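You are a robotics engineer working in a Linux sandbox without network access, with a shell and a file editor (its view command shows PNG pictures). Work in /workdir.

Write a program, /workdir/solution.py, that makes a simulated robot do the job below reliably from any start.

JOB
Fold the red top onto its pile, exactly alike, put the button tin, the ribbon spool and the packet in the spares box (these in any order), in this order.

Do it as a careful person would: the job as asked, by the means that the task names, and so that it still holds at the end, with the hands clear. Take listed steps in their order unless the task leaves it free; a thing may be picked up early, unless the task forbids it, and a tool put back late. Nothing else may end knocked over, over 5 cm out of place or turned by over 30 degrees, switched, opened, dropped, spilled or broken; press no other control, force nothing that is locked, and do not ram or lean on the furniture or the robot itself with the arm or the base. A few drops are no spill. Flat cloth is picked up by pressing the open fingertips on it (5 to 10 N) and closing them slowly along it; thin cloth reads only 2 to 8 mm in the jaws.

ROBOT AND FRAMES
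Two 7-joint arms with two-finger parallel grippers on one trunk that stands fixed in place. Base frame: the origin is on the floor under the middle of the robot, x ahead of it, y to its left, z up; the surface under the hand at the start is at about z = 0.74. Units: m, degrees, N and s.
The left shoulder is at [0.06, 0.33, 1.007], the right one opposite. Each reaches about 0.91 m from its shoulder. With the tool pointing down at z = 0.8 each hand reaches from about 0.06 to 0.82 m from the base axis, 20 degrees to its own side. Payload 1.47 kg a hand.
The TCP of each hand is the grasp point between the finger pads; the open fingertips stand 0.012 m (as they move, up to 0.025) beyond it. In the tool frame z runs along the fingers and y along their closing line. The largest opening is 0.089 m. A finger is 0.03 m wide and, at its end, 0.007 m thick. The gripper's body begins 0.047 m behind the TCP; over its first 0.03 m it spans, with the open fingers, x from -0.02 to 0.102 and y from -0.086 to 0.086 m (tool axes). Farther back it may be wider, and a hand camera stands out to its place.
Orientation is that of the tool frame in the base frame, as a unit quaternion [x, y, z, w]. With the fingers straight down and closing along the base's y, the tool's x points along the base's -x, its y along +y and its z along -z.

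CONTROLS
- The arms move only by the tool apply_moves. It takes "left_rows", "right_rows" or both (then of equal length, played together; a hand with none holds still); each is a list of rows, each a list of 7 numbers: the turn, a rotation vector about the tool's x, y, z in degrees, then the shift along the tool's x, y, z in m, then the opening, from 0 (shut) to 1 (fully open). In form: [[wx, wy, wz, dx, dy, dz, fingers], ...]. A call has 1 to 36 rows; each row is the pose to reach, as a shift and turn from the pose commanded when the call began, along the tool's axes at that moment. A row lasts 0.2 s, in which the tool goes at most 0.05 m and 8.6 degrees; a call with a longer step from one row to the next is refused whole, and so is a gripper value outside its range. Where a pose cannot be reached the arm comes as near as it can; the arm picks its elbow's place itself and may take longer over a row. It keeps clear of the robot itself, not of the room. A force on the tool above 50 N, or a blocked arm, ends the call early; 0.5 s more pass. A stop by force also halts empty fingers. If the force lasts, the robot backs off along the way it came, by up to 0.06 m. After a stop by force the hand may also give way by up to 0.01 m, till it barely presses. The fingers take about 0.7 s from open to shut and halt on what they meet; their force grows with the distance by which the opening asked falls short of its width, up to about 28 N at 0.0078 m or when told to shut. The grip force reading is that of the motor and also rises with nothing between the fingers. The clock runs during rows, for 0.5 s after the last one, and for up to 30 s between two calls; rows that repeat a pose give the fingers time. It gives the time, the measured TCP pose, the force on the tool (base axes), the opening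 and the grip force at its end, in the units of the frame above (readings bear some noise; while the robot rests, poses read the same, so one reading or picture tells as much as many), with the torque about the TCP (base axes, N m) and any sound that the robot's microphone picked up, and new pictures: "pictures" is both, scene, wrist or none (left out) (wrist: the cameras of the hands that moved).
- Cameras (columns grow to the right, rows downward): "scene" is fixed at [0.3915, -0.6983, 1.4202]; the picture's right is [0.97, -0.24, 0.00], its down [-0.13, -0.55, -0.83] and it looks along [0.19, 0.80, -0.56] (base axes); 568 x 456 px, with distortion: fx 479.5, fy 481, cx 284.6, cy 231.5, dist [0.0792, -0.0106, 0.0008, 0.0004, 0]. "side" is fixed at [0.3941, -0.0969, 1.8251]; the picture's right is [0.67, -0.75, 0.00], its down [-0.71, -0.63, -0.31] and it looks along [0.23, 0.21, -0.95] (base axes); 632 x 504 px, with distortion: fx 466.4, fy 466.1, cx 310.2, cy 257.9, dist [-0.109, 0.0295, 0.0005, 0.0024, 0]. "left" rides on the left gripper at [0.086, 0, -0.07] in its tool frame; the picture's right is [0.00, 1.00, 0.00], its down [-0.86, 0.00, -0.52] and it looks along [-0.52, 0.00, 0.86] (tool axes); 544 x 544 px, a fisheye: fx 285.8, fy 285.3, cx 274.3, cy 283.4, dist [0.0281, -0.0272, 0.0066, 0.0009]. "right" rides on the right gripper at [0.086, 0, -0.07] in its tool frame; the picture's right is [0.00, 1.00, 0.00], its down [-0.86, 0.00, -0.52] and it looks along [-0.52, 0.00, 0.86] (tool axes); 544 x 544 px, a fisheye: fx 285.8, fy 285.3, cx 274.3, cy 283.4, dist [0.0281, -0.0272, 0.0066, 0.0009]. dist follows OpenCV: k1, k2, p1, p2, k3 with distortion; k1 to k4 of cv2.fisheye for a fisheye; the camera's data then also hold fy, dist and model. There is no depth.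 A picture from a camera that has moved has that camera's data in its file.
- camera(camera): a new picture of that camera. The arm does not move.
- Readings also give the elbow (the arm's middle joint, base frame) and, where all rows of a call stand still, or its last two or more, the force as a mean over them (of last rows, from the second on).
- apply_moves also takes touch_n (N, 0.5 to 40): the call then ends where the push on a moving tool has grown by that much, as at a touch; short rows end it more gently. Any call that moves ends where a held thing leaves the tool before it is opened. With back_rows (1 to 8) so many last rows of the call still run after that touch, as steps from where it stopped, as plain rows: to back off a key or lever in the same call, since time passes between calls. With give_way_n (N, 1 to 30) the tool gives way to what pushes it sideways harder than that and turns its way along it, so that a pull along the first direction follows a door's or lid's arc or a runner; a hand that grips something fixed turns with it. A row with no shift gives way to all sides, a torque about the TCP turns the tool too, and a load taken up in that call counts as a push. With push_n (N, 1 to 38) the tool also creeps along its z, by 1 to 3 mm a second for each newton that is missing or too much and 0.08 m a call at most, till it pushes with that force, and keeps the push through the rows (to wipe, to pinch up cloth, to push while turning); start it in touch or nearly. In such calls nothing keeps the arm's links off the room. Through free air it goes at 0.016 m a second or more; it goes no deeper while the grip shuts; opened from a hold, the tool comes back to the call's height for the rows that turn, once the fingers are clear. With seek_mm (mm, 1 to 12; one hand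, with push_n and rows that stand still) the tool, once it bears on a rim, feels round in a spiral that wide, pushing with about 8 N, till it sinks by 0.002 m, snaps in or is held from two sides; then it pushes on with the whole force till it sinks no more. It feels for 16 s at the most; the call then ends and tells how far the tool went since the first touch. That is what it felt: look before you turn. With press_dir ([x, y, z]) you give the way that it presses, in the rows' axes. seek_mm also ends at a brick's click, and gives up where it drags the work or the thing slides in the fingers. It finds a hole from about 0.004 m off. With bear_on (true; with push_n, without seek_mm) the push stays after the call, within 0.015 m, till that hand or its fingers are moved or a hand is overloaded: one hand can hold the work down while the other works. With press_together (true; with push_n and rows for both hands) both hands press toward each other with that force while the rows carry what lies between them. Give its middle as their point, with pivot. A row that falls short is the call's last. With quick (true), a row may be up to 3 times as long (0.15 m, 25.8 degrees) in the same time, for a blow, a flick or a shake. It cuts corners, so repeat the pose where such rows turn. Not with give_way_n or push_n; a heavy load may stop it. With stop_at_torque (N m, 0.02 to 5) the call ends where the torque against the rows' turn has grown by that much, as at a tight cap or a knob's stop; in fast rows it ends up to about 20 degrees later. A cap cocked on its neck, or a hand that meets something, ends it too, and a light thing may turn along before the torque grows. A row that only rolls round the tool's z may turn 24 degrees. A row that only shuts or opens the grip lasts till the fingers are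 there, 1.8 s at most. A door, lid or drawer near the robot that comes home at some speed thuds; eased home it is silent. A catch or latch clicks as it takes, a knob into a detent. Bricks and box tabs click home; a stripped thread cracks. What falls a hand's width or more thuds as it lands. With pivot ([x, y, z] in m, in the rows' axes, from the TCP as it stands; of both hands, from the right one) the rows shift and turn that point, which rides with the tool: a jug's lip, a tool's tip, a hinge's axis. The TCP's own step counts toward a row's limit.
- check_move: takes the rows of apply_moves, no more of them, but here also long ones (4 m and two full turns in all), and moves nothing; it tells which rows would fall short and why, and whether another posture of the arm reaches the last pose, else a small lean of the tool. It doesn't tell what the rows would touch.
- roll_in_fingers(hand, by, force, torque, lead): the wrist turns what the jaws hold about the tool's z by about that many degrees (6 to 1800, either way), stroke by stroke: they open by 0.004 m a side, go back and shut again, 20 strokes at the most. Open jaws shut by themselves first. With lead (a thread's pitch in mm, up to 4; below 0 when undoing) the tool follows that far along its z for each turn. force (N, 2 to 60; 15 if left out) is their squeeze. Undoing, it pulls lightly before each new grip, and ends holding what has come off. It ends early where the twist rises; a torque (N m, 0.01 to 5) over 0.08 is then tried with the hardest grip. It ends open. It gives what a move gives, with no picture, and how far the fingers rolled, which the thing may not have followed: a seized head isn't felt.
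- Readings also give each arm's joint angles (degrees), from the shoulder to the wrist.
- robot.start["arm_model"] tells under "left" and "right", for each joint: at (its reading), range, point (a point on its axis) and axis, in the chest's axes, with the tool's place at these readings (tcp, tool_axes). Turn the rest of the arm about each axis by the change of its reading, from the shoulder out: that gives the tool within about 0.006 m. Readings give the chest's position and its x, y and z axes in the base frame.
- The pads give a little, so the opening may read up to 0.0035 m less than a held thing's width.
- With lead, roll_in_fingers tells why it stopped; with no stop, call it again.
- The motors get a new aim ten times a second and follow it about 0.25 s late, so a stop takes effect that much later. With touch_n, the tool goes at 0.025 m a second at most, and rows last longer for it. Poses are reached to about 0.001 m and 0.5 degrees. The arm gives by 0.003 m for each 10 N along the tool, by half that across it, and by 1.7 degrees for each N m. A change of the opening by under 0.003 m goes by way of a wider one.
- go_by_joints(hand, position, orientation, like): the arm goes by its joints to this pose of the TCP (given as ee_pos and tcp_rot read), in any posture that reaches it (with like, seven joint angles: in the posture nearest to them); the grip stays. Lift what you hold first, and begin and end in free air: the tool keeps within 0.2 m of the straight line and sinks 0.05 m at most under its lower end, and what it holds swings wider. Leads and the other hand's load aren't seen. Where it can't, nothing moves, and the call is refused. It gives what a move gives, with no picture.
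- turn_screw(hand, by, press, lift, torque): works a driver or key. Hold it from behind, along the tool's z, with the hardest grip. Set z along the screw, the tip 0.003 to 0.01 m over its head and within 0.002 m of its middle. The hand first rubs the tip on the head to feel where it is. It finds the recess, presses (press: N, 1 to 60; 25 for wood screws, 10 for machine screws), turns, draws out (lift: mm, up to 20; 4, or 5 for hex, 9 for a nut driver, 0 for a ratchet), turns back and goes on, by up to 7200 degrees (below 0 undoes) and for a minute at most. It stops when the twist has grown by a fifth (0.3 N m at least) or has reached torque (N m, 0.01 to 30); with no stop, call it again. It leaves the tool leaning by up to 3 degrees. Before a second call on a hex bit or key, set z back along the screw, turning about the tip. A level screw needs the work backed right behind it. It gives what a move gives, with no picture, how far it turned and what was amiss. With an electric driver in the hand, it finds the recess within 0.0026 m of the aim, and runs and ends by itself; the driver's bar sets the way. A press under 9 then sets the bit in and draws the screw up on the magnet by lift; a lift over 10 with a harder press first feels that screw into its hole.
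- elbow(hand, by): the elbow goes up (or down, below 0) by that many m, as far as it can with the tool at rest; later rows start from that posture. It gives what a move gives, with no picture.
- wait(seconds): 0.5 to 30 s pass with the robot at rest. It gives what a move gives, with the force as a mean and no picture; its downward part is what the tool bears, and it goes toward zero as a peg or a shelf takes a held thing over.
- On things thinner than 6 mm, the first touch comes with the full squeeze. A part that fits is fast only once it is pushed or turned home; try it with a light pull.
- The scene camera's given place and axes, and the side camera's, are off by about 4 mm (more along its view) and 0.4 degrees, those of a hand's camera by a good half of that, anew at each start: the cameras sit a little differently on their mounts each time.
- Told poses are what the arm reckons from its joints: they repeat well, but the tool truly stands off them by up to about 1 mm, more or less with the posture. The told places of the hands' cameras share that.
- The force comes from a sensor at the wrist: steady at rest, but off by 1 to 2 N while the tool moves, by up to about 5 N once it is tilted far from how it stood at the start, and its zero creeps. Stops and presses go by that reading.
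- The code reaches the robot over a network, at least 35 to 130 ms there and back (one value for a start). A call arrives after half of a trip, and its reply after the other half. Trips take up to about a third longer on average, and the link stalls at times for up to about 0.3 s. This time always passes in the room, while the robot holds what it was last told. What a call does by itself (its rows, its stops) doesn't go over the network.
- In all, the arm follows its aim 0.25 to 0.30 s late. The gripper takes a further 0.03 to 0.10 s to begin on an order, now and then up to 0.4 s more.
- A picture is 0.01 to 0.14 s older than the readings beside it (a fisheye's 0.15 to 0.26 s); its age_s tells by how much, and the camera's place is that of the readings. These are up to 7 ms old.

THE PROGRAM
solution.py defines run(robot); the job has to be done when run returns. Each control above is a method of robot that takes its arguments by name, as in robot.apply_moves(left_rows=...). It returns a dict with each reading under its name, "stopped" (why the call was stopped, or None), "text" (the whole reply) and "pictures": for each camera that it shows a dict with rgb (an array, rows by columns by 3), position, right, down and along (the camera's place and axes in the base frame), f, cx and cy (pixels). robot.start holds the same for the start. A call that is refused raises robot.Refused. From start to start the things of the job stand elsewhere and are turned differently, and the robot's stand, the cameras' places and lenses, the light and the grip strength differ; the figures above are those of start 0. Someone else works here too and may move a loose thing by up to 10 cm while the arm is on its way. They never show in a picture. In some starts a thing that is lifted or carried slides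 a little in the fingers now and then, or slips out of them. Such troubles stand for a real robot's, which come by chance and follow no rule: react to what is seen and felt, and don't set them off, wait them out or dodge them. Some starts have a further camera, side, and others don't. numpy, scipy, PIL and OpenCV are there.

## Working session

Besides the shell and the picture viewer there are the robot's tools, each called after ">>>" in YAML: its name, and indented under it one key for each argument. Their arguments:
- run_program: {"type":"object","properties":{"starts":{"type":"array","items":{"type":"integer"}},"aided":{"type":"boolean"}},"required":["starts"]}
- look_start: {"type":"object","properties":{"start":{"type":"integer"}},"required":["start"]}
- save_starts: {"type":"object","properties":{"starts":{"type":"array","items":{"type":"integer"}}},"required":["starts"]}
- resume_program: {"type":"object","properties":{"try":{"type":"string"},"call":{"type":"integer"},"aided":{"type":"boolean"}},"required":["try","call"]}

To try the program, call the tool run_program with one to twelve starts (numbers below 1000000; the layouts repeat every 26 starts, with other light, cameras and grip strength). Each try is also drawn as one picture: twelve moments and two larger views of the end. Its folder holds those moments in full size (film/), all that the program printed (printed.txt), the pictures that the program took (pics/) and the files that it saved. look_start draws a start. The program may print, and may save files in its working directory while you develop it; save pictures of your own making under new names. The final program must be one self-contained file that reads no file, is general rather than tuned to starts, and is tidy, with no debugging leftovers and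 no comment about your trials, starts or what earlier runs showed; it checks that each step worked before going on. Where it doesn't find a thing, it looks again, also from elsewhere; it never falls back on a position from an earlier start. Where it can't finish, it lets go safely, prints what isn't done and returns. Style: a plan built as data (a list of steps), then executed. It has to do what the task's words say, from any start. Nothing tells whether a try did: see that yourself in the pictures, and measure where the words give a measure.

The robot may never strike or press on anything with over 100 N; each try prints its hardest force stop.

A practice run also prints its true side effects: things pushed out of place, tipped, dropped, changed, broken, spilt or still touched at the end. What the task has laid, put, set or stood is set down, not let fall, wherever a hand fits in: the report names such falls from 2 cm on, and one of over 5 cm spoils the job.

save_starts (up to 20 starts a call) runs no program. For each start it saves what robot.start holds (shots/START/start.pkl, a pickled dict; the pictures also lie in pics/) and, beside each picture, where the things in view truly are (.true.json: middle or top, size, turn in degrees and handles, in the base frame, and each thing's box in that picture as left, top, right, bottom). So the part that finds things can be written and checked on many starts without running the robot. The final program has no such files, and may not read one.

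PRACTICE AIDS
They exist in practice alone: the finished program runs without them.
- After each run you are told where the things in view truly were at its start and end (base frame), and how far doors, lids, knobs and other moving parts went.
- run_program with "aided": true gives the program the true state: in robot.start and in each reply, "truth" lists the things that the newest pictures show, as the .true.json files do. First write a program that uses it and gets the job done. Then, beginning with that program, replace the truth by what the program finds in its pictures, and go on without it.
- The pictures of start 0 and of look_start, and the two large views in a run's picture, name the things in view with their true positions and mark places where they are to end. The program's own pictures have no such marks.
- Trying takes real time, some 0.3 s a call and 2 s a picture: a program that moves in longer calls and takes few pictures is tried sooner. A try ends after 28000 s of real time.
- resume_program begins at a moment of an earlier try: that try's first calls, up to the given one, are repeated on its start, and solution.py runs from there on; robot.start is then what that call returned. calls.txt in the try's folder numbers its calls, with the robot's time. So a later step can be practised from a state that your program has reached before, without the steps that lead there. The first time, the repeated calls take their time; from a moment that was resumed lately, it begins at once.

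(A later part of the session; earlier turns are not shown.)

>>> run_program:
  starts: [8,34,11,37,24,50,22,20,46,41,13,38]
  aided: true

```text
start 8: the program ran to its end; ended at 252 s after 133 calls; force stops 0; side effects: none; picture: runs/032_start8/film.png
truly, at the start (base frame, m): red top middle [0.408, 0.176, 0.772], its own corners (two of the hem, then the upper outer ends) [[0.421, 0.098, 0.741], [0.405, 0.169, 0.741], [0.501, 0.235, 0.741], [0.338, 0.113, 0.741]], the middle of its top edge [0.422, 0.262, 0.745], 20% lying open; button tin middle [0.746, -0.072, 0.75], turned 136.0 degrees; spares box top [0.61, -0.24, 0.753], turned -90.0 degrees; ribbon spool middle [0.602, 0.017, 0.757], turned -97.0 degrees; packet middle [0.739, 0.139, 0.75], turned -41.0 degrees; folded red top middle [0.36, -0.203, 0.801], turned -89.0 degrees
truly, at the end (base frame, m): red top middle [0.438, 0.108, 0.749], its own corners (two of the hem, then the upper outer ends) [[0.644, 0.166, 0.748], [0.661, 0.084, 0.755], [0.355, 0.139, 0.748], [0.337, 0.089, 0.761]], the middle of its top edge [0.242, 0.111, 0.742], 50% lying open; button tin middle [0.746, -0.072, 0.75], turned 136.0 degrees; spares box top [0.61, -0.24, 0.753], turned -90.0 degrees; ribbon spool middle [0.629, -0.101, 0.761], turned -97.0 degrees; packet middle [0.766, -0.178, 0.75], turned -34.0 degrees; folded red top middle [0.36, -0.203, 0.801], turned -89.0 degrees; folded red top middle [0.368, -0.197, 0.78], turned -88.0 degrees; folded red top middle [0.36, -0.205, 0.759], turned -91.0 degrees; order board middle [0.36, -0.202, 0.744], turned -89.0 degrees; spares box middle [0.61, -0.24, 0.766], turned -90.0 degrees; spares board middle [0.61, -0.16, 0.744],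 turned -90.0 degrees
make room for folding: a hand fell short of its pose
All done.

start 34: the program ran to its end; ended at 268 s after 137 calls; force stops 0; side effects: none; picture: runs/032_start34/film.png
truly, at the start (base frame, m): red top middle [0.408, 0.176, 0.772], its own corners (two of the hem, then the upper outer ends) [[0.421, 0.098, 0.741], [0.405, 0.169, 0.741], [0.501, 0.236, 0.741], [0.338, 0.113, 0.741]], the middle of its top edge [0.422, 0.262, 0.745], 20% lying open; button tin middle [0.746, -0.072, 0.75], turned 136.0 degrees; spares box top [0.61, -0.24, 0.753], turned -90.0 degrees; ribbon spool middle [0.602, 0.018, 0.757], turned -97.0 degrees; packet middle [0.739, 0.139, 0.75], turned -41.0 degrees; folded red top middle [0.36, -0.203, 0.801], turned -89.0 degrees
truly, at the end (base frame, m): red top middle [0.43, 0.114, 0.75], its own corners (two of the hem, then the upper outer ends) [[0.63, 0.116, 0.77], [0.652, 0.085, 0.762], [0.349, 0.168, 0.749], [0.318, 0.064, 0.759]], the middle of its top edge [0.239, 0.135, 0.742], 42% lying open; button tin middle [0.769, -0.168, 0.75], turned 137.0 degrees; spares box top [0.613, -0.215, 0.753], turned -91.0 degrees; ribbon spool middle [0.639, -0.075, 0.761], turned -98.0 degrees; packet middle [0.579, -0.099, 0.759], turned -43.0 degrees; folded red top middle [0.36, -0.203, 0.801], turned -89.0 degrees; folded red top middle [0.368, -0.197, 0.78], turned -88.0 degrees; folded red top middle [0.36, -0.205, 0.759], turned -91.0 degrees; order board middle [0.36, -0.202, 0.744], turned -89.0 degrees; spares box middle [0.613, -0.215, 0.766], turned -91.0 degrees; spares board middle [0.615, -0.135, 0.744], turned -91.0 degrees
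fold in the right side: the fingers caught too little cloth
All done.

start 11: the program ran to its end; ended at 246 s after 121 calls; force stops 0; side effects: none; picture: runs/032_start11/film.png
truly, at the start (base frame, m): red top middle [0.49, 0.163, 0.772], its own corners (two of the hem, then the upper outer ends) [[0.486, 0.084, 0.741], [0.486, 0.157, 0.741], [0.594, 0.201, 0.741], [0.407, 0.117, 0.741]], the middle of its top edge [0.522, 0.244, 0.745], 20% lying open; button tin middle [0.698, -0.075, 0.757], turned -163.0 degrees; spares box top [0.74, -0.319, 0.753], turned -85.0 degrees; ribbon spool middle [0.752, -0.17, 0.761], turned 153.0 degrees; packet middle [0.625, -0.097, 0.757], turned 168.0 degrees; folded red top middle [0.468, -0.305, 0.801], turned -89.0 degrees; folded red top middle [0.476, -0.298, 0.78], turned -88.0 degrees
truly, at the end (base frame, m): red top middle [0.512, 0.047, 0.748], its own corners (two of the hem, then the upper outer ends) [[0.73, 0.032, 0.744], [0.729, 0.0, 0.756], [0.433, 0.082, 0.757], [0.391, 0.026, 0.759]], the middle of its top edge [0.318, 0.061, 0.742], 48% lying open; button tin middle [0.702, -0.073, 0.757], turned -162.0 degrees; spares box top [0.741, -0.318, 0.753], turned -85.0 degrees; ribbon spool middle [0.755, -0.169, 0.761], turned 153.0 degrees; packet middle [0.48, -0.104, 0.75], turned 169.0 degrees; folded red top middle [0.468, -0.305, 0.801], turned -89.0 degrees; folded red top middle [0.476, -0.298, 0.78], turned -88.0 degrees; folded red top middle [0.468, -0.306, 0.759], turned -90.0 degrees; order board middle [0.467, -0.304, 0.744], turned -89.0 degrees; spares box middle [0.741, -0.318, 0.766], turned -85.0 degrees; spares board middle [0.734, -0.238, 0.744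], turned -85.0 degrees
All done.

start 37: the program ran to its end; ended at 222 s after 116 calls; force stops 1, the hardest at 50 N; side effects: none; picture: runs/032_start37/film.png
truly, at the start (base frame, m): red top middle [0.49, 0.163, 0.772], its own corners (two of the hem, then the upper outer ends) [[0.486, 0.084, 0.741], [0.486, 0.157, 0.741], [0.594, 0.201, 0.741], [0.407, 0.117, 0.741]], the middle of its top edge [0.522, 0.244, 0.745], 20% lying open; button tin middle [0.698, -0.075, 0.757], turned -163.0 degrees; spares box top [0.74, -0.318, 0.753], turned -84.0 degrees; ribbon spool middle [0.752, -0.17, 0.761], turned 153.0 degrees; packet middle [0.625, -0.097, 0.757], turned 168.0 degrees
truly, at the end (base frame, m): red top middle [0.494, 0.073, 0.748], its own corners (two of the hem, then the upper outer ends) [[0.683, 0.069, 0.751], [0.697, 0.037, 0.757], [0.419, 0.11, 0.748], [0.389, 0.035, 0.755]], the middle of its top edge [0.302, 0.091, 0.742], 49% lying open; button tin middle [0.701, -0.074, 0.757], turned -162.0 degrees; spares box top [0.741, -0.318, 0.753], turned -85.0 degrees; ribbon spool middle [0.754, -0.169, 0.761], turned 153.0 degrees; packet middle [0.477, -0.104, 0.75], turned 169.0 degrees; folded red top middle [0.468, -0.304, 0.801], turned -89.0 degrees; folded red top middle [0.476, -0.298, 0.78], turned -88.0 degrees; folded red top middle [0.468, -0.306, 0.759], turned -90.0 degrees; order board middle [0.467, -0.304, 0.744], turned -89.0 degrees; spares box middle [0.741, -0.318, 0.766], turned -85.0 degrees; spares board middle [0.734, -0.239, 0.744], turned -85.0 degrees
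turn it face down: stopped in row 1 (right hand): the force on the tool passed its limit at 50 N (the readings are from after the stop); the commanded pose is now the measured one
fold in the left side: a hand fell short of its pose
All done.

start 24: the program ran to its end; ended at 242 s after 120 calls; force stops 0; side effects: none; picture: runs/032_start24/film.png
truly, at the start (base frame, m): red top middle [0.377, 0.241, 0.772], its own corners (two of the hem, then the upper outer ends) [[0.348, 0.167, 0.741], [0.371, 0.236, 0.741], [0.487, 0.244, 0.741], [0.284, 0.223, 0.741]], the middle of its top edge [0.432, 0.307, 0.745], 20% lying open; button tin middle [0.742, -0.161, 0.75], turned 94.0 degrees; spares box top [0.61, -0.24, 0.753], turned -90.0 degrees; ribbon spool middle [0.632, -0.018, 0.761], turned 4.0 degrees; packet middle [0.526, -0.009, 0.759], turned 35.0 degrees
truly, at the end (base frame, m): red top middle [0.436, 0.101, 0.748], its own corners (two of the hem, then the upper outer ends) [[0.65, 0.117, 0.745], [0.655, 0.063, 0.759], [0.351, 0.126, 0.747], [0.326, 0.067, 0.759]], the middle of its top edge [0.237, 0.106, 0.743], 50% lying open; button tin middle [0.742, -0.161, 0.75], turned 94.0 degrees; spares box top [0.619, -0.235, 0.753], turned -98.0 degrees; ribbon spool middle [0.773, -0.25, 0.752], turned 2.0 degrees; packet middle [0.636, -0.102, 0.759], turned 28.0 degrees; folded red top middle [0.357, -0.23, 0.801], turned -93.0 degrees; folded red top middle [0.363, -0.226, 0.78], turned -92.0 degrees; folded red top middle [0.357, -0.234, 0.759], turned -94.0 degrees; order board middle [0.357, -0.229, 0.744], turned -93.0 degrees; spares box middle [0.619, -0.235, 0.766], turned -98.0 degrees; spares board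 middle [0.631, -0.156, 0.744], turned -98.0 degrees
All done.

start 50: the program ran to its end; ended at 238 s after 119 calls; force stops 0; side effects: none; picture: runs/032_start50/film.png
truly, at the start (base frame, m): red top middle [0.377, 0.241, 0.772], its own corners (two of the hem, then the upper outer ends) [[0.348, 0.167, 0.741], [0.371, 0.236, 0.741], [0.487, 0.244, 0.741], [0.284, 0.223, 0.741]], the middle of its top edge [0.432, 0.307, 0.745], 20% lying open; button tin middle [0.742, -0.161, 0.75], turned 94.0 degrees; spares box top [0.61, -0.24, 0.753], turned -90.0 degrees; ribbon spool middle [0.632, -0.018, 0.761], turned 4.0 degrees; packet middle [0.526, -0.009, 0.759], turned 35.0 degrees; folded red top middle [0.357, -0.23, 0.801], turned -93.0 degrees; folded red top middle [0.363, -0.226, 0.78], turned -92.0 degrees; folded red top middle [0.357, -0.234, 0.759], turned -94.0 degrees
truly, at the end (base frame, m): red top middle [0.43, 0.096, 0.748], its own corners (two of the hem, then the upper outer ends) [[0.633, 0.102, 0.755], [0.646, 0.089, 0.752], [0.34, 0.143, 0.751], [0.321, 0.051, 0.758]], the middle of its top edge [0.236, 0.092, 0.743], 47% lying open; button tin middle [0.742, -0.161, 0.75], turned 94.0 degrees; spares box top [0.611, -0.241, 0.753], turned -90.0 degrees; ribbon spool middle [0.774, -0.258, 0.752], turned 3.0 degrees; packet middle [0.598, -0.112, 0.759], turned 37.0 degrees; folded red top middle [0.357, -0.23, 0.801], turned -93.0 degrees; folded red top middle [0.363, -0.226, 0.78], turned -92.0 degrees; folded red top middle [0.357, -0.234, 0.759], turned -94.0 degrees; order board middle [0.357, -0.229, 0.744], turned -93.0 degrees; spares box middle [0.611, -0.241, 0.766], turned -90.0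 degrees; spares board middle [0.611, -0.161, 0.744], turned -90.0 degrees
fold in the right side: the fingers caught too little cloth
All done.

start 22: the program ran to its end; ended at 247 s after 123 calls; force stops 0; side effects: none; picture: runs/032_start22/film.png
truly, at the start (base frame, m): red top middle [0.387, 0.24, 0.772], its own corners (two of the hem, then the upper outer ends) [[0.373, 0.162, 0.741], [0.381, 0.234, 0.741], [0.494, 0.265, 0.741], [0.299, 0.204, 0.741]], the middle of its top edge [0.428, 0.316, 0.745], 20% lying open; button tin middle [0.592, 0.121, 0.75], turned 98.0 degrees; spares box top [0.609, -0.255, 0.753], turned -90.0 degrees; ribbon spool middle [0.739, -0.068, 0.752], turned 170.0 degrees; packet middle [0.5, -0.038, 0.755], turned -174.0 degrees; folded red top middle [0.353, -0.245, 0.801], turned -92.0 degrees; folded red top middle [0.359, -0.241, 0.78], turned -91.0 degrees; folded red top middle [0.353, -0.249, 0.759], turned -93.0 degrees
truly, at the end (base frame, m): red top middle [0.436, 0.085, 0.749], its own corners (two of the hem, then the upper outer ends) [[0.642, 0.106, 0.749], [0.654, 0.063, 0.753], [0.346, 0.133, 0.748], [0.325, 0.061, 0.758]], the middle of its top edge [0.242, 0.092, 0.742], 47% lying open; button tin middle [0.763, -0.172, 0.75], turned 99.0 degrees; spares box top [0.611, -0.245, 0.753], turned -91.0 degrees; ribbon spool middle [0.764, -0.253, 0.752], turned 174.0 degrees; packet middle [0.606, -0.103, 0.759], turned -175.0 degrees; folded red top middle [0.353, -0.245, 0.801], turned -92.0 degrees; folded red top middle [0.359, -0.241, 0.78], turned -91.0 degrees; folded red top middle [0.353, -0.249, 0.759], turned -93.0 degrees; order board middle [0.353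, -0.244, 0.744], turned -92.0 degrees; spares box middle [0.611, -0.245, 0.766], turned -91.0 degrees; spares board middle [0.613, -0.165, 0.744], turned -91.0 degrees
All done.

start 20: the program ran to its end; ended at 250 s after 127 calls; force stops 0; side effects: none; picture: runs/032_start20/film.png
truly, at the start (base frame, m): red top middle [0.452, 0.167, 0.772], its own corners (two of the hem, then the upper outer ends) [[0.452, 0.087, 0.741], [0.448, 0.16, 0.741], [0.553, 0.21, 0.741], [0.372, 0.116, 0.741]], the middle of its top edge [0.479, 0.249, 0.745], 20% lying open; button tin middle [0.702, -0.037, 0.758], turned -130.0 degrees; spares box top [0.632, -0.281, 0.753], turned -93.0 degrees; ribbon spool middle [0.649, -0.165, 0.761], turned -120.0 degrees; packet middle [0.576, -0.018, 0.756], turned 119.0 degrees; folded red top middle [0.361, -0.304, 0.801], turned -90.0 degrees; folded red top middle [0.369, -0.298, 0.78], turned -89.0 degrees; folded red top middle [0.361, -0.307, 0.759], turned -92.0 degrees; order board middle [0.361, -0.303, 0.744], turned -90.0 degrees; spares board middle [0.636, -0.201, 0.744], turned -93.0 degrees
truly, at the end (base frame, m): red top middle [0.423, 0.057, 0.748], its own corners (two of the hem, then the upper outer ends) [[0.621, 0.061, 0.747], [0.637, 0.042, 0.756], [0.335, 0.081, 0.747], [0.319, 0.025, 0.774]], the middle of its top edge [0.229, 0.061, 0.742], 51% lying open; button tin middle [0.792, -0.213, 0.75], turned -115.0 degrees; spares box top [0.635, -0.279, 0.753], turned -94.0 degrees; ribbon spool middle [0.655, -0.165, 0.761], turned -122.0 degrees; packet middle [0.645, -0.089, 0.759], turned 120.0 degrees; folded red top middle [0.361, -0.304, 0.801], turned -90.0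 degrees; folded red top middle [0.369, -0.298, 0.78], turned -89.0 degrees; folded red top middle [0.361, -0.307, 0.759], turned -92.0 degrees; order board middle [0.361, -0.303, 0.744], turned -90.0 degrees; spares box middle [0.635, -0.279, 0.766], turned -94.0 degrees; spares board middle [0.64, -0.2, 0.744], turned -94.0 degrees
All done.

start 46: the program ran to its end; ended at 219 s after 116 calls; force stops 0; side effects: none; picture: runs/032_start46/film.png
truly, at the start (base frame, m): red top middle [0.452, 0.167, 0.772], its own corners (two of the hem, then the upper outer ends) [[0.452, 0.087, 0.741], [0.448, 0.16, 0.741], [0.553, 0.21, 0.741], [0.372, 0.116, 0.741]], the middle of its top edge [0.479, 0.249, 0.745], 20% lying open; button tin middle [0.702, -0.037, 0.758], turned -130.0 degrees; spares box top [0.632, -0.281, 0.753], turned -93.0 degrees; ribbon spool middle [0.649, -0.165, 0.761], turned -120.0 degrees; packet middle [0.576, -0.018, 0.756], turned 119.0 degrees; folded red top middle [0.361, -0.304, 0.801], turned -90.0 degrees; folded red top middle [0.369, -0.298, 0.78], turned -89.0 degrees; folded red top middle [0.361, -0.307, 0.759], turned -92.0 degrees; order board middle [0.361, -0.303, 0.744], turned -90.0 degrees; spares board middle [0.636, -0.201, 0.744], turned -93.0 degrees; spares box middle [0.632, -0.281, 0.766], turned -93.0 degrees
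truly, at the end (base frame, m): red top middle [0.43, 0.058, 0.748], its own corners (two of the hem, then the upper outer ends) [[0.62, 0.065, 0.749], [0.645, 0.031, 0.749], [0.339, 0.089, 0.748], [0.306, 0.015, 0.765]], the middle of its top edge [0.239, 0.058, 0.743], 50% lying open; button tin middle [0.789, -0.216, 0.75], turned -125.0 degrees; spares box top [0.635, -0.279, 0.753], turned -94.0 degrees; ribbon spool middle [0.655, -0.164, 0.761], turned -122.0 degrees; packet middle [0.634, -0.097, 0.759], turned 120.0 degrees; folded red top middle [0.361, -0.304, 0.801], turned -90.0 degrees; folded red top middle [0.369, -0.298, 0.78], turned -89.0 degrees; folded red top middle [0.361, -0.307, 0.759], turned -92.0 degrees; order board middle [0.361, -0.303, 0.744], turned -90.0 degrees; spares box middle [0.635, -0.279, 0.766], turned -94.0 degrees; spares board middle [0.64, -0.199, 0.744], turned -94.0 degrees
All done.

start 41: the program ran to its end; ended at 164 s after 93 calls; force stops 0; side effects: none; picture: runs/032_start41/film.png
truly, at the start (base frame, m): red top middle [0.424, -0.046, 0.772], its own corners (two of the hem, then the upper outer ends) [[0.436, -0.124, 0.741], [0.421, -0.053, 0.741], [0.518, 0.012, 0.741], [0.353, -0.107, 0.741]], the middle of its top edge [0.439, 0.039, 0.745], 21% lying open; button tin middle [0.762, -0.271, 0.755], turned 85.0 degrees; spares box top [0.66, -0.44, 0.753], turned -90.0 degrees; ribbon spool middle [0.731, -0.153, 0.752], turned 163.0 degrees; packet middle [0.612, -0.211, 0.759], turned 99.0 degrees; folded red top middle [0.407, -0.38, 0.801], turned -96.0 degrees; folded red top middle [0.413, -0.379, 0.78], turned -95.0 degrees; folded red top middle [0.407, -0.387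, 0.759], turned -97.0 degrees; order board middle [0.407, -0.379, 0.744], turned -96.0 degrees
truly, at the end (base frame, m): red top middle [0.45, 0.002, 0.747], its own corners (two of the hem, then the upper outer ends) [[0.658, 0.001, 0.755], [0.674, -0.022, 0.752], [0.352, 0.037, 0.753], [0.341, -0.032, 0.768]], the middle of its top edge [0.254, -0.001, 0.742], 52% lying open; button tin middle [0.762, -0.271, 0.755], turned 85.0 degrees; spares box top [0.66, -0.44, 0.753], turned -90.0 degrees; ribbon spool middle [0.731, -0.153, 0.752], turned 163.0 degrees; packet middle [0.612, -0.211, 0.759], turned 99.0 degrees; folded red top middle [0.407, -0.38, 0.801], turned -96.0 degrees; folded red top middle [0.413, -0.379, 0.78], turned -95.0 degrees; folded red top middle [0.407, -0.387, 0.759], turned -97.0 degrees; order board middle [0.407, -0.379, 0.744], turned -96.0 degrees; spares board middle [0.66, -0.36, 0.744], turned -90.0 degrees; spares box middle [0.66, -0.44, 0.766], turned -90.0 degrees
All done.

start 13: the program ran to its end; ended at 230 s after 112 calls; force stops 0; side effects: none; picture: runs/032_start13/film.png
truly, at the start (base frame, m): red top middle [0.489, 0.168, 0.772], its own corners (two of the hem, then the upper outer ends) [[0.481, 0.089, 0.741], [0.485, 0.161, 0.741], [0.595, 0.199, 0.741], [0.404, 0.126, 0.741]], the middle of its top edge [0.526, 0.246, 0.745], 20% lying open; button tin middle [0.629, -0.088, 0.759], turned -74.0 degrees; spares box top [0.611, -0.303, 0.753], turned -90.0 degrees; ribbon spool middle [0.756, -0.143, 0.752], turned -111.0 degrees; packet middle [0.698, 0.013, 0.75], turned -134.0 degrees; folded red top middle [0.349, -0.29, 0.801], turned -87.0 degrees; folded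 red top middle [0.357, -0.282, 0.78], turned -85.0 degrees; folded red top middle [0.352, -0.29, 0.759], turned -88.0 degrees
truly, at the end (base frame, m): red top middle [0.425, 0.03, 0.748], its own corners (two of the hem, then the upper outer ends) [[0.647, 0.063, 0.747], [0.644, -0.015, 0.757], [0.344, 0.037, 0.747], [0.321, 0.025, 0.76]], the middle of its top edge [0.231, 0.027, 0.742], 53% lying open; button tin middle [0.629, -0.088, 0.759], turned -74.0 degrees; spares box top [0.611, -0.303, 0.753], turned -90.0 degrees; ribbon spool middle [0.756, -0.143, 0.752], turned -111.0 degrees; packet middle [0.628, -0.174, 0.759], turned -132.0 degrees; folded red top middle [0.349, -0.29, 0.801], turned -87.0 degrees; folded red top middle [0.357, -0.282, 0.78], turned -85.0 degrees; folded red top middle [0.352, -0.29, 0.759], turned -88.0 degrees; order board middle [0.349, -0.289, 0.744], turned -87.0 degrees; spares box middle [0.611, -0.303, 0.766], turned -90.0 degrees; spares board middle [0.611, -0.223, 0.744], turned -90.0 degrees
All done.

start 38: the program ran to its end; ended at 201 s after 103 calls; force stops 0; side effects: none; picture: runs/032_start38/film.png
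truly, at the start (base frame, m): red top middle [0.397, -0.05, 0.772], its own corners (two of the hem, then the upper outer ends) [[0.397, -0.13, 0.741], [0.393, -0.057, 0.741], [0.498, -0.007, 0.741], [0.317, -0.101, 0.741]], the middle of its top edge [0.424, 0.032, 0.745], 20% lying open; button tin middle [0.62, -0.125, 0.75], turned 67.0 degrees; spares box top [0.615, -0.456, 0.753], turned -98.0 degrees; ribbon spool middle [0.713, -0.136, 0.752], turned 157.0 degrees; packet middle [0.663, -0.331, 0.759], turned -99.0 degrees; folded red top middle [0.354, -0.428, 0.801], turned -91.0 degrees; folded red top middle [0.361, -0.423, 0.78], turned -90.0 degrees; folded red top middle [0.354, -0.431, 0.759], turned -92.0 degrees; order board middle [0.354, -0.427, 0.744], turned -91.0 degrees
truly, at the end (base frame, m): red top middle [0.43, -0.003, 0.748], its own corners (two of the hem, then the upper outer ends) [[0.635, 0.005, 0.756], [0.611, -0.012, 0.758], [0.349, 0.02, 0.754], [0.324, -0.04, 0.766]], the middle of its top edge [0.232, -0.007, 0.742], 51% lying open; button tin middle [0.496, -0.225, 0.75], turned 66.0 degrees; spares box top [0.615, -0.456, 0.753], turned -98.0 degrees; ribbon spool middle [0.713, -0.136, 0.752], turned 157.0 degrees; packet middle [0.663, -0.331, 0.759], turned -99.0 degrees; folded red top middle [0.354, -0.428, 0.801], turned -91.0 degrees; folded red top middle [0.361, -0.423, 0.78], turned -90.0 degrees; folded red top middle [0.354, -0.431, 0.759], turned -92.0 degrees; order board middle [0.354, -0.427, 0.744], turned -91.0 degrees; spares board middle [0.626, -0.376, 0.744], turned -98.0 degrees; spares box middle [0.615, -0.456, 0.766], turned -98.0 degrees
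All done.
```

```bash
cd /workdir/dev; W=300 python show.py 032 2,-1; for s in 8 24 20 38 34 37 50 41 11 22 46 13; do echo $s $(grep -A1 "page\]" ../runs/032_start$s/log.txt | grep -o "w[0-9.]* ") '|' $(grep "pull\]" ../runs/032_start$s/log.txt | sed 's/[lr]:\[[^ ]* y[0-9]* //g; s/scene.*//'); done; grep -B3 -A4 "MOVE TROUBLE" ../runs/032_start8/log.txt ../runs/032_start37/log.txt | cut -d/ -f4- | cut -c9-420
```

```text
8 w2.0 w2.9 | [pull] 144/853 l[34,-4] Fz3 w2.0 j17 l[24,9] Fz0 w2.9 j136 [-1.6, -0.4, 3.3] [-0.2, 1.2, 0.2]
24 w3.1 w2.7 | [pull] 111/766 l[40,-4] Fz5 w3.1 j3 l[24,10] Fz2 w2.7 j-25 [-1.4, -0.6, 4.7] [-0.4, 0.1, 2.5]
20 w2.7 w2.7 | [pull] 122/810 l[40,-5] Fz5 w2.4 j6 l[26,10] Fz8 w2.7 j-10 [0.5, 0.4, 5.4] [-0.7, 1.5, 8.2]
38 w3.1 w2.8 | [pull] 99/760 l[22,-1] Fz3 w3.1 j18 l[35,15] Fz8 w2.8 j10 [-0.7, -0.1, 2.9] [-0.9, 1.2, 8.0]
34 w2.0 w2.8 | [pull] 138/812 l[40,-4] Fz4 w2.0 j15 l[28,11] Fz2 w2.4 j-13 [-1.6, -0.8, 4.5] [1.2, 0.5, 2.5]
37 w2.8 w2.0 |
50 w2.7 w2.3 | [pull] 115/819 l[40,-2] Fz6 w2.3 j2 l[33,14] Fz2 w2.0 j-21 [-0.8, 1.5, 5.7] [-0.6, 0.2, 1.5]
41 w2.8 w3.2 | [pull] 68/626 l[30,-3] Fz3 w2.8 j20 l[38,14] Fz2 w3.2 j6 [-0.5, -0.2, 3.4] [-0.2, 0.6, 2.1]
11 w2.1 w2.9 | [pull] 97/730 l[40,-4] Fz2 w2.1 j3 l[32,13] Fz5 w1.5 j-19 [-0.4, 0.9, 1.9] [-0.7, -0.3, 4.8]
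22 w2.4 w2.7 | [pull] 144/864 l[40,-3] Fz4 w2.4 j5 l[35,15] Fz3 w2.7 j-17 [0.4, -0.7, 3.7] [-1.8, 0.0, 3.1]
46 w2.7 w2.4 | [pull] 118/730 l[40,-4] Fz4 w2.7 j15 l[35,15] Fz4 w2.4 j-9 [-0.6, 0.2, 3.6] [0.0, 0.0, 4.1]
13 w3.1 w3.1 | [pull] 97/820 l[34,-2] Fz3 w2.9 j13 l[35,16] Fz3 w3.1 j-13 [-0.6, -0.2, 3.0] [-0.8, 0.0, 3.2]
    cket 1.07 [5 2]a-1
[gripped] 49/96 l:[0.744,0.14,0.747] y138 l[4,-1] Fz0 w34.3 j7 r:[0.628,-0.097,0.81] y213 l[0,0] Fz-0 w58.1 j10 0.741
   TEXT left hand out of reach, approached as far as the arm can: row 9 (row 9: the arm would meet the other arm; short by 0.014 m and 0.0 degrees) left joints allow a turn about the tool's z of: [190.0, -200.0] [22.8, 48.2, 8.1, 71.1, -4.5, 58.2, -6.4] [13.0, 33.2, 9.8, 95.4, -5.9, 49.2, -7.1]
   MOVE TROUBLE a hand fell short of its pose ('left', [0.572, -0.125, 0.802, 138.0, 3.842, -1.115, nan], [0.655, 0.002, 0.799, 143.275, 1.453, -3.259, 0.0], [22.8, 48.2, 8.1, 71.1, -4.5, 58.2, -6.4], [18.1, 16.3, -1.8])
PRINT make room for folding: a hand fell short of its pose
[find] 61/121
     tin 0.90 [0 1] | pool 0.56 [0 1] | cket 0.84 [2 2]a-2 t14 |  box 0.80 [3 1]a0
TROUBLE check failed: make room for folding

[page] 81/587 0.327 0.525
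[shut] 91/656 l:[0.401,0.385,0.745] y254 l[-3,-11] Fz7 w2.8 j6 r:[0.323,0.115,0.745] y74 l[3,12] Fz6 w2.0 j-9
   TEXT left joints allow a turn about the tool's z of: [280.0, -120.0] right joints allow a turn about the tool's z of: [70.0, -320.0] stops so far: 1, the hardest at 50 N stopped in row 1 (right hand): the force on the tool passed its limit at 50 N (the readings are [3.4, 71.3, 4.1, 54.8, -6.7, 15.4, 83.2] [30.4, 68.3, -17.2, 56.2, 25.9, 29.7, 114.4]
   MOVE TROUBLE stopped in row 1 (right hand): the force on the tool passed its limit at 50 N (the readings are from after the stop); the commanded pose is now the measured one ('left', [0.905, 0.245, 0.749, 253.981, 39.8, -3.99, 0.0], [0.901, 0.244, 0.749, 254.056, 38.494, -4.473, 0.0], [3.4, 71.3, 4.1, 54.8, -6.7, 15.4, 83.2], [0.3, -0.8, 2.0]) ('right', [0.826, -0.038, 0.75, 73.981, 28.027, 10.699, 0.0], [
PRINT turn it face down: stopped in row 1 (right hand): the force on the tool passed its limit at 50 N (the readings are from after the stop); the commanded pose is now the measured one
[turned] 112/918 [0.48, 0.234] -18.48 0.419 0.008 0.152 0.222 0.217
   top [[0.91,0.26,0.764],[0.817,-0.033,0.763],[0.537,-0.008,0.752],[0.673,0.375,0.744]] neck [0.486, 0.231, 0.742] open 0.88 z 0.765
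[slid] 121/1008

[release] 184/1736 l:[0.411,0.055,0.813] y180 l[0,0] Fz-0 w3.6 j30 r:[0.618,0.083,0.758] y150 l[0,0] Fz0 w3.2 j6
[release] 191/1872 l:[0.41,0.02,0.775] y180 l[0,38] Fz-1 w3.6 j22
   TEXT left hand out of reach, approached as far as the arm can: row 1 (row 1: the arm would meet the other arm; short by 0.037 m and 5.0 degrees) left joints allow a turn about the tool's z of: [260.0, -100.0] right joints allow a turn about the tool's z of: [160.0, [40.5, 36.7, 21.9, 77.5, -29.6, 102.6, 65.2] [9.3, -18.3, -3.9, 117.8, -1.6, 80.8, 6.1]
   MOVE TROUBLE a hand fell short of its pose ('left', [nan, nan, nan, nan, nan, nan, nan], [0.411, -0.016, 0.9, 180.363, -0.469, 37.448, 1.0], [40.5, 36.7, 21.9, 77.5, -29.6, 102.6, 65.2], [0.0, -0.2, -0.2])
PRINT fold in the left side: a hand fell short of its pose
   TEXT right hand out of reach, approached as far as the arm can: row 1 (row 1: the arm would meet the other arm; short by 0.005 m and 1.0 degrees) right joints allow a turn about the tool's z of: [160.0, 0.0] stops so far: 1, the hardest at 50 N [40.6, 36.4, 21.9, 77.1, -29.6, 103.1, 65.0] [9.3, -18.2, -3.8, 117.1, -1.6, 81.5, 6.1]
TROUBLE check failed: fold in the left side
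[side] 202/1915 [0.298, 0.052] -6.825 [0.0, 0.01] [[0.088, 0.08, 0.068, 0.052, 0.038], [0.094, 0.099, 0.105, 0.109, 0.113]]
```

View /workdir/dev/a.png

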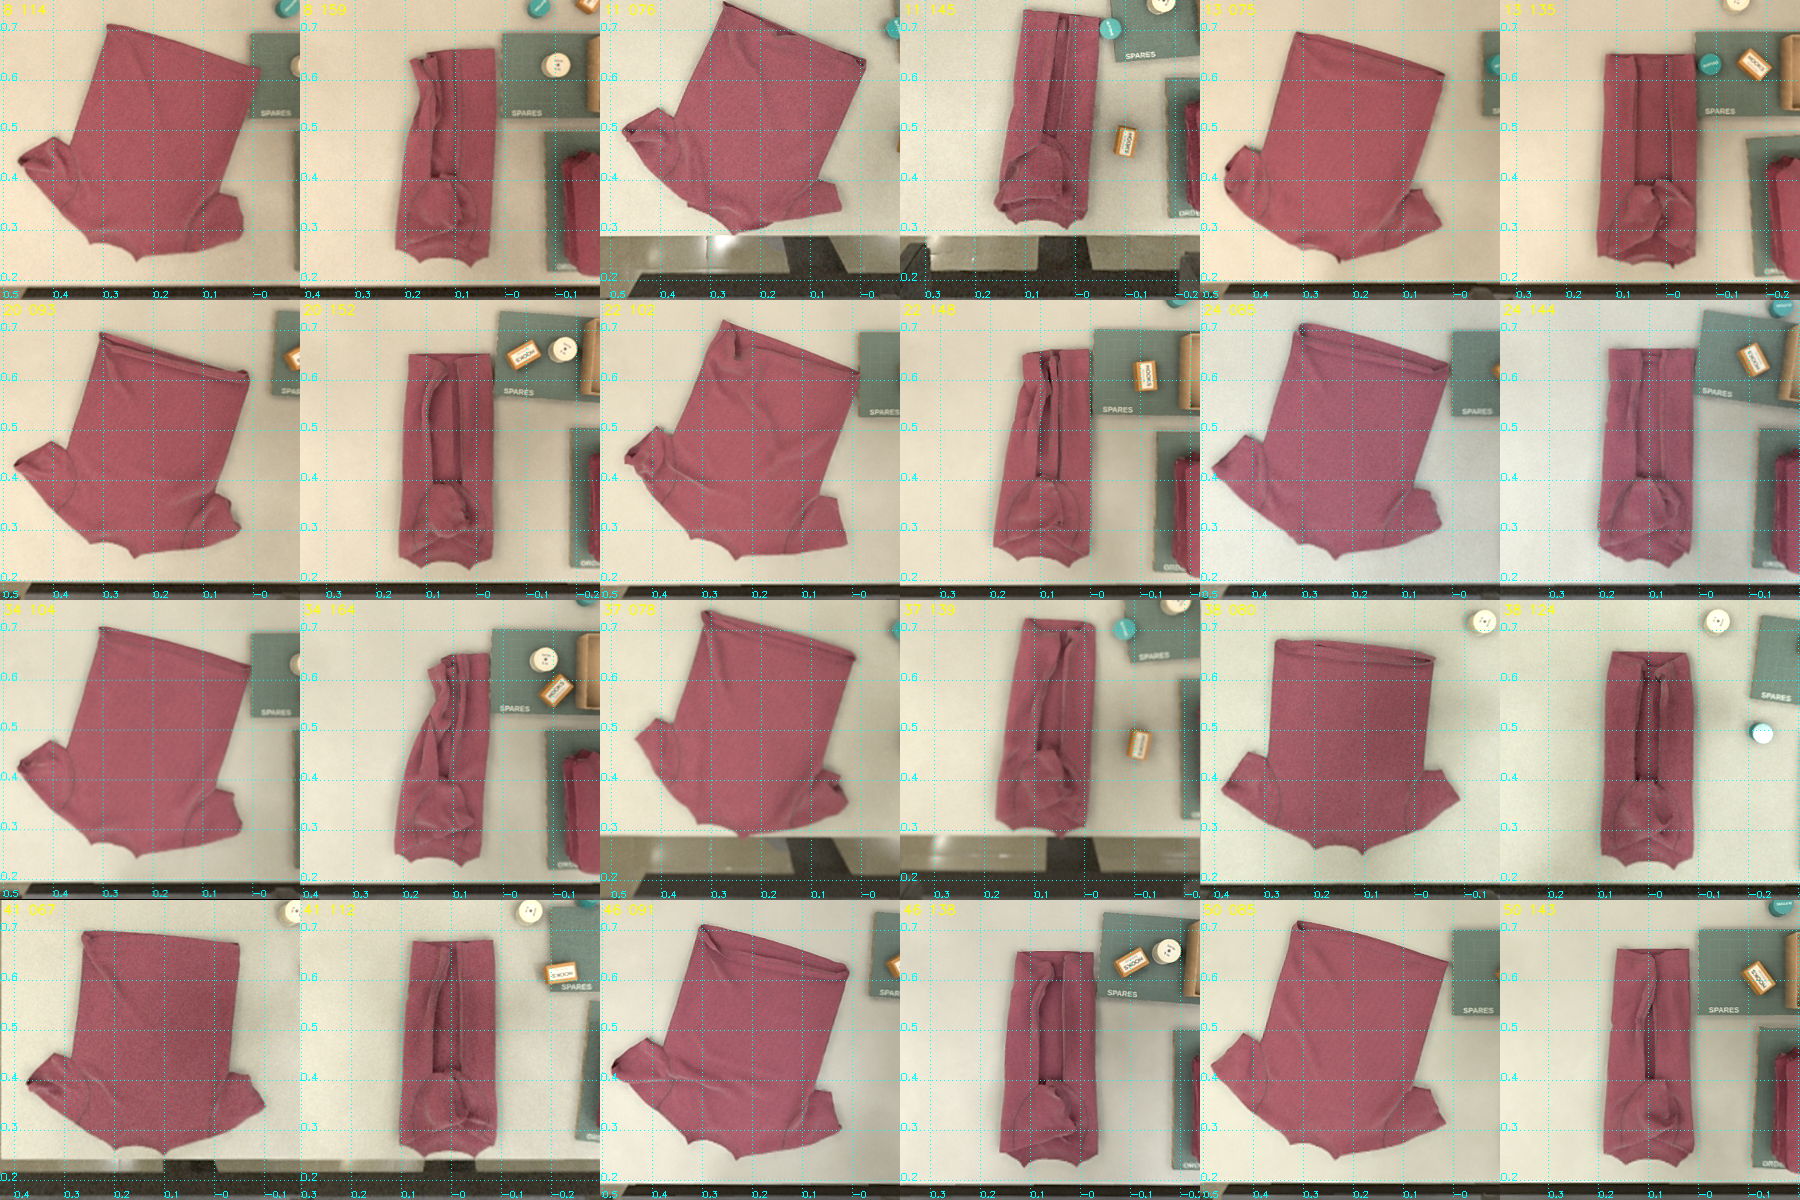

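```bash
cd /workdir/dev; for s in 8 34 22 24 50 11; do echo == $s; grep -v "  top" ../runs/032_start$s/log.txt | sed -n '/middle\]/,$p' | sed -n '3,5p;7p' | cut -c1-200; done; W=360 python show.py 032 -4,-3,-2,-1,-1 8,34,22,24
```

```text
== 8
[side] 217/1567 [0.232, 0.115] -0.103 [0.0, 0.011] [[0.085, 0.086, 0.088, 0.094, 0.096], [0.171, 0.234, 0.148, 0.146, 0.146]]
[shut] 226/1640 l:[0.357,0.317,0.744] y180 l[0,0] Fz6 w4.0 j14 r:[0.576,0.237,0.747] y210 l[14,8] Fz6 w3.5 j12
[release] 230/1728 l:[0.35,0.129,0.81] y180 l[0,0] Fz-0 w4.0 j32 r:[0.573,0.159,0.758] y150 l[1,1] Fz1 w3.5 j5
[side] 248/1931 [0.237, 0.129] -4.797 [-0.01, 0.011] [[0.092, 0.09, 0.089, 0.085, 0.078], [0.092, 0.09, 0.088, 0.072, 0.09]]
== 34
[side] 234/1665 [0.231, 0.118] -0.703 [0.0, 0.011] [[0.082, 0.077, 0.076, 0.082, 0.082], [0.201, 0.229, 0.156, 0.158, 0.159]]
[shut] 243/1738 l:[0.348,0.323,0.743] y179 l[0,0] Fz8 w3.2 j-4 r:[0.569,0.25,0.748] y219 l[12,11] Fz6 w3.6 j17
[release] 248/1836 l:[0.34,0.129,0.811] y179 l[0,0] Fz-0 w3.2 j17 r:[0.56,0.149,0.758] y139 l[0,0] Fz3 w3.6 j5
[side] 262/1967 [0.236, 0.139] -6.978 [-0.004, 0.011] [[0.086, 0.08, 0.078, 0.073, 0.063], [0.083, 0.083, 0.075, 0.045, 0.057]]
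== 22
[side] 216/1616 [0.23, 0.09] -0.487 [0.0, 0.011] [[0.089, 0.089, 0.084, 0.085, 0.082], [0.171, 0.227, 0.16, 0.157, 0.158]]
[shut] 226/1686 l:[0.359,0.29,0.743] y180 l[0,0] Fz4 w2.7 j-1 r:[0.59,0.224,0.746] y210 l[14,8] Fz4 w3.3 j16
[release] 229/1770 l:[0.354,0.104,0.81] y180 l[0,0] Fz-0 w2.7 j17 r:[0.58,0.122,0.758] y150 l[0,0] Fz1 w3.3 j9
[side] 242/1928 [0.239, 0.102] -5.143 [-0.004, 0.01] [[0.093, 0.09, 0.084, 0.073, 0.063], [0.093, 0.089, 0.085, 0.073, 0.067]]
== 24
[side] 211/1692 [0.23, 0.103] 0.379 [-0.0, 0.006] [[0.086, 0.086, 0.085, 0.089, 0.092], [0.182, 0.234, 0.156, 0.155, 0.156]]
[shut] 220/1767 l:[0.352,0.313,0.743] y180 l[0,0] Fz5 w3.1 j-4 r:[0.577,0.236,0.747] y211 l[14,8] Fz6 w3.1 j16
[release] 224/1854 l:[0.349,0.114,0.813] y180 l[0,0] Fz0 w3.1 j17 r:[0.576,0.144,0.758] y150 l[0,0] Fz2 w3.1 j9
[side] 237/1966 [0.234, 0.112] -2.289 [-0.0, 0.008] [[0.09, 0.09, 0.087, 0.083, 0.082], [0.09, 0.089, 0.088, 0.084, 0.083]]
== 50
[side] 207/1772 [0.23, 0.089] 0.0 [0.0, 0.01] [[0.081, 0.073, 0.069, 0.067, 0.065], [0.197, 0.237, 0.167, 0.169, 0.169]]
[shut] 216/1856 l:[0.347,0.309,0.743] y180 l[0,0] Fz6 w2.7 j-2 r:[0.582,0.232,0.746] y210 l[14,8] Fz6 w3.5 j16
[release] 220/1913 l:[0.343,0.092,0.817] y180 l[0,0] Fz-0 w2.7 j20 r:[0.578,0.115,0.758] y150 l[0,0] Fz1 w3.5 j9
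[side] 232/1991 [0.232, 0.1] -0.285 [-0.006, 0.011] [[0.088, 0.082, 0.079, 0.081, 0.079], [0.088, 0.082, 0.081, 0.075, 0.068]]
== 11
[side] 198/1766 [0.304, 0.053] 0.378 [0.0, 0.01] [[0.088, 0.084, 0.085, 0.081, 0.08], [0.194, 0.228, 0.158, 0.159, 0.162]]
[shut] 207/1842 l:[0.417,0.259,0.743] y181 l[0,0] Fz6 w3.2 j-1 r:[0.634,0.182,0.747] y211 l[14,8] Fz6 w3.6 j16
[release] 211/1935 l:[0.414,0.066,0.811] y180 l[0,0] Fz0 w2.9 j13 r:[0.642,0.09,0.758] y150 l[3,2] Fz1 w3.6 j8
[side] 226/2053 [0.313, 0.07] -5.804 [-0.002, 0.01] [[0.089, 0.084, 0.081, 0.067, 0.055], [0.089, 0.085, 0.079, 0.095, 0.11]]
```

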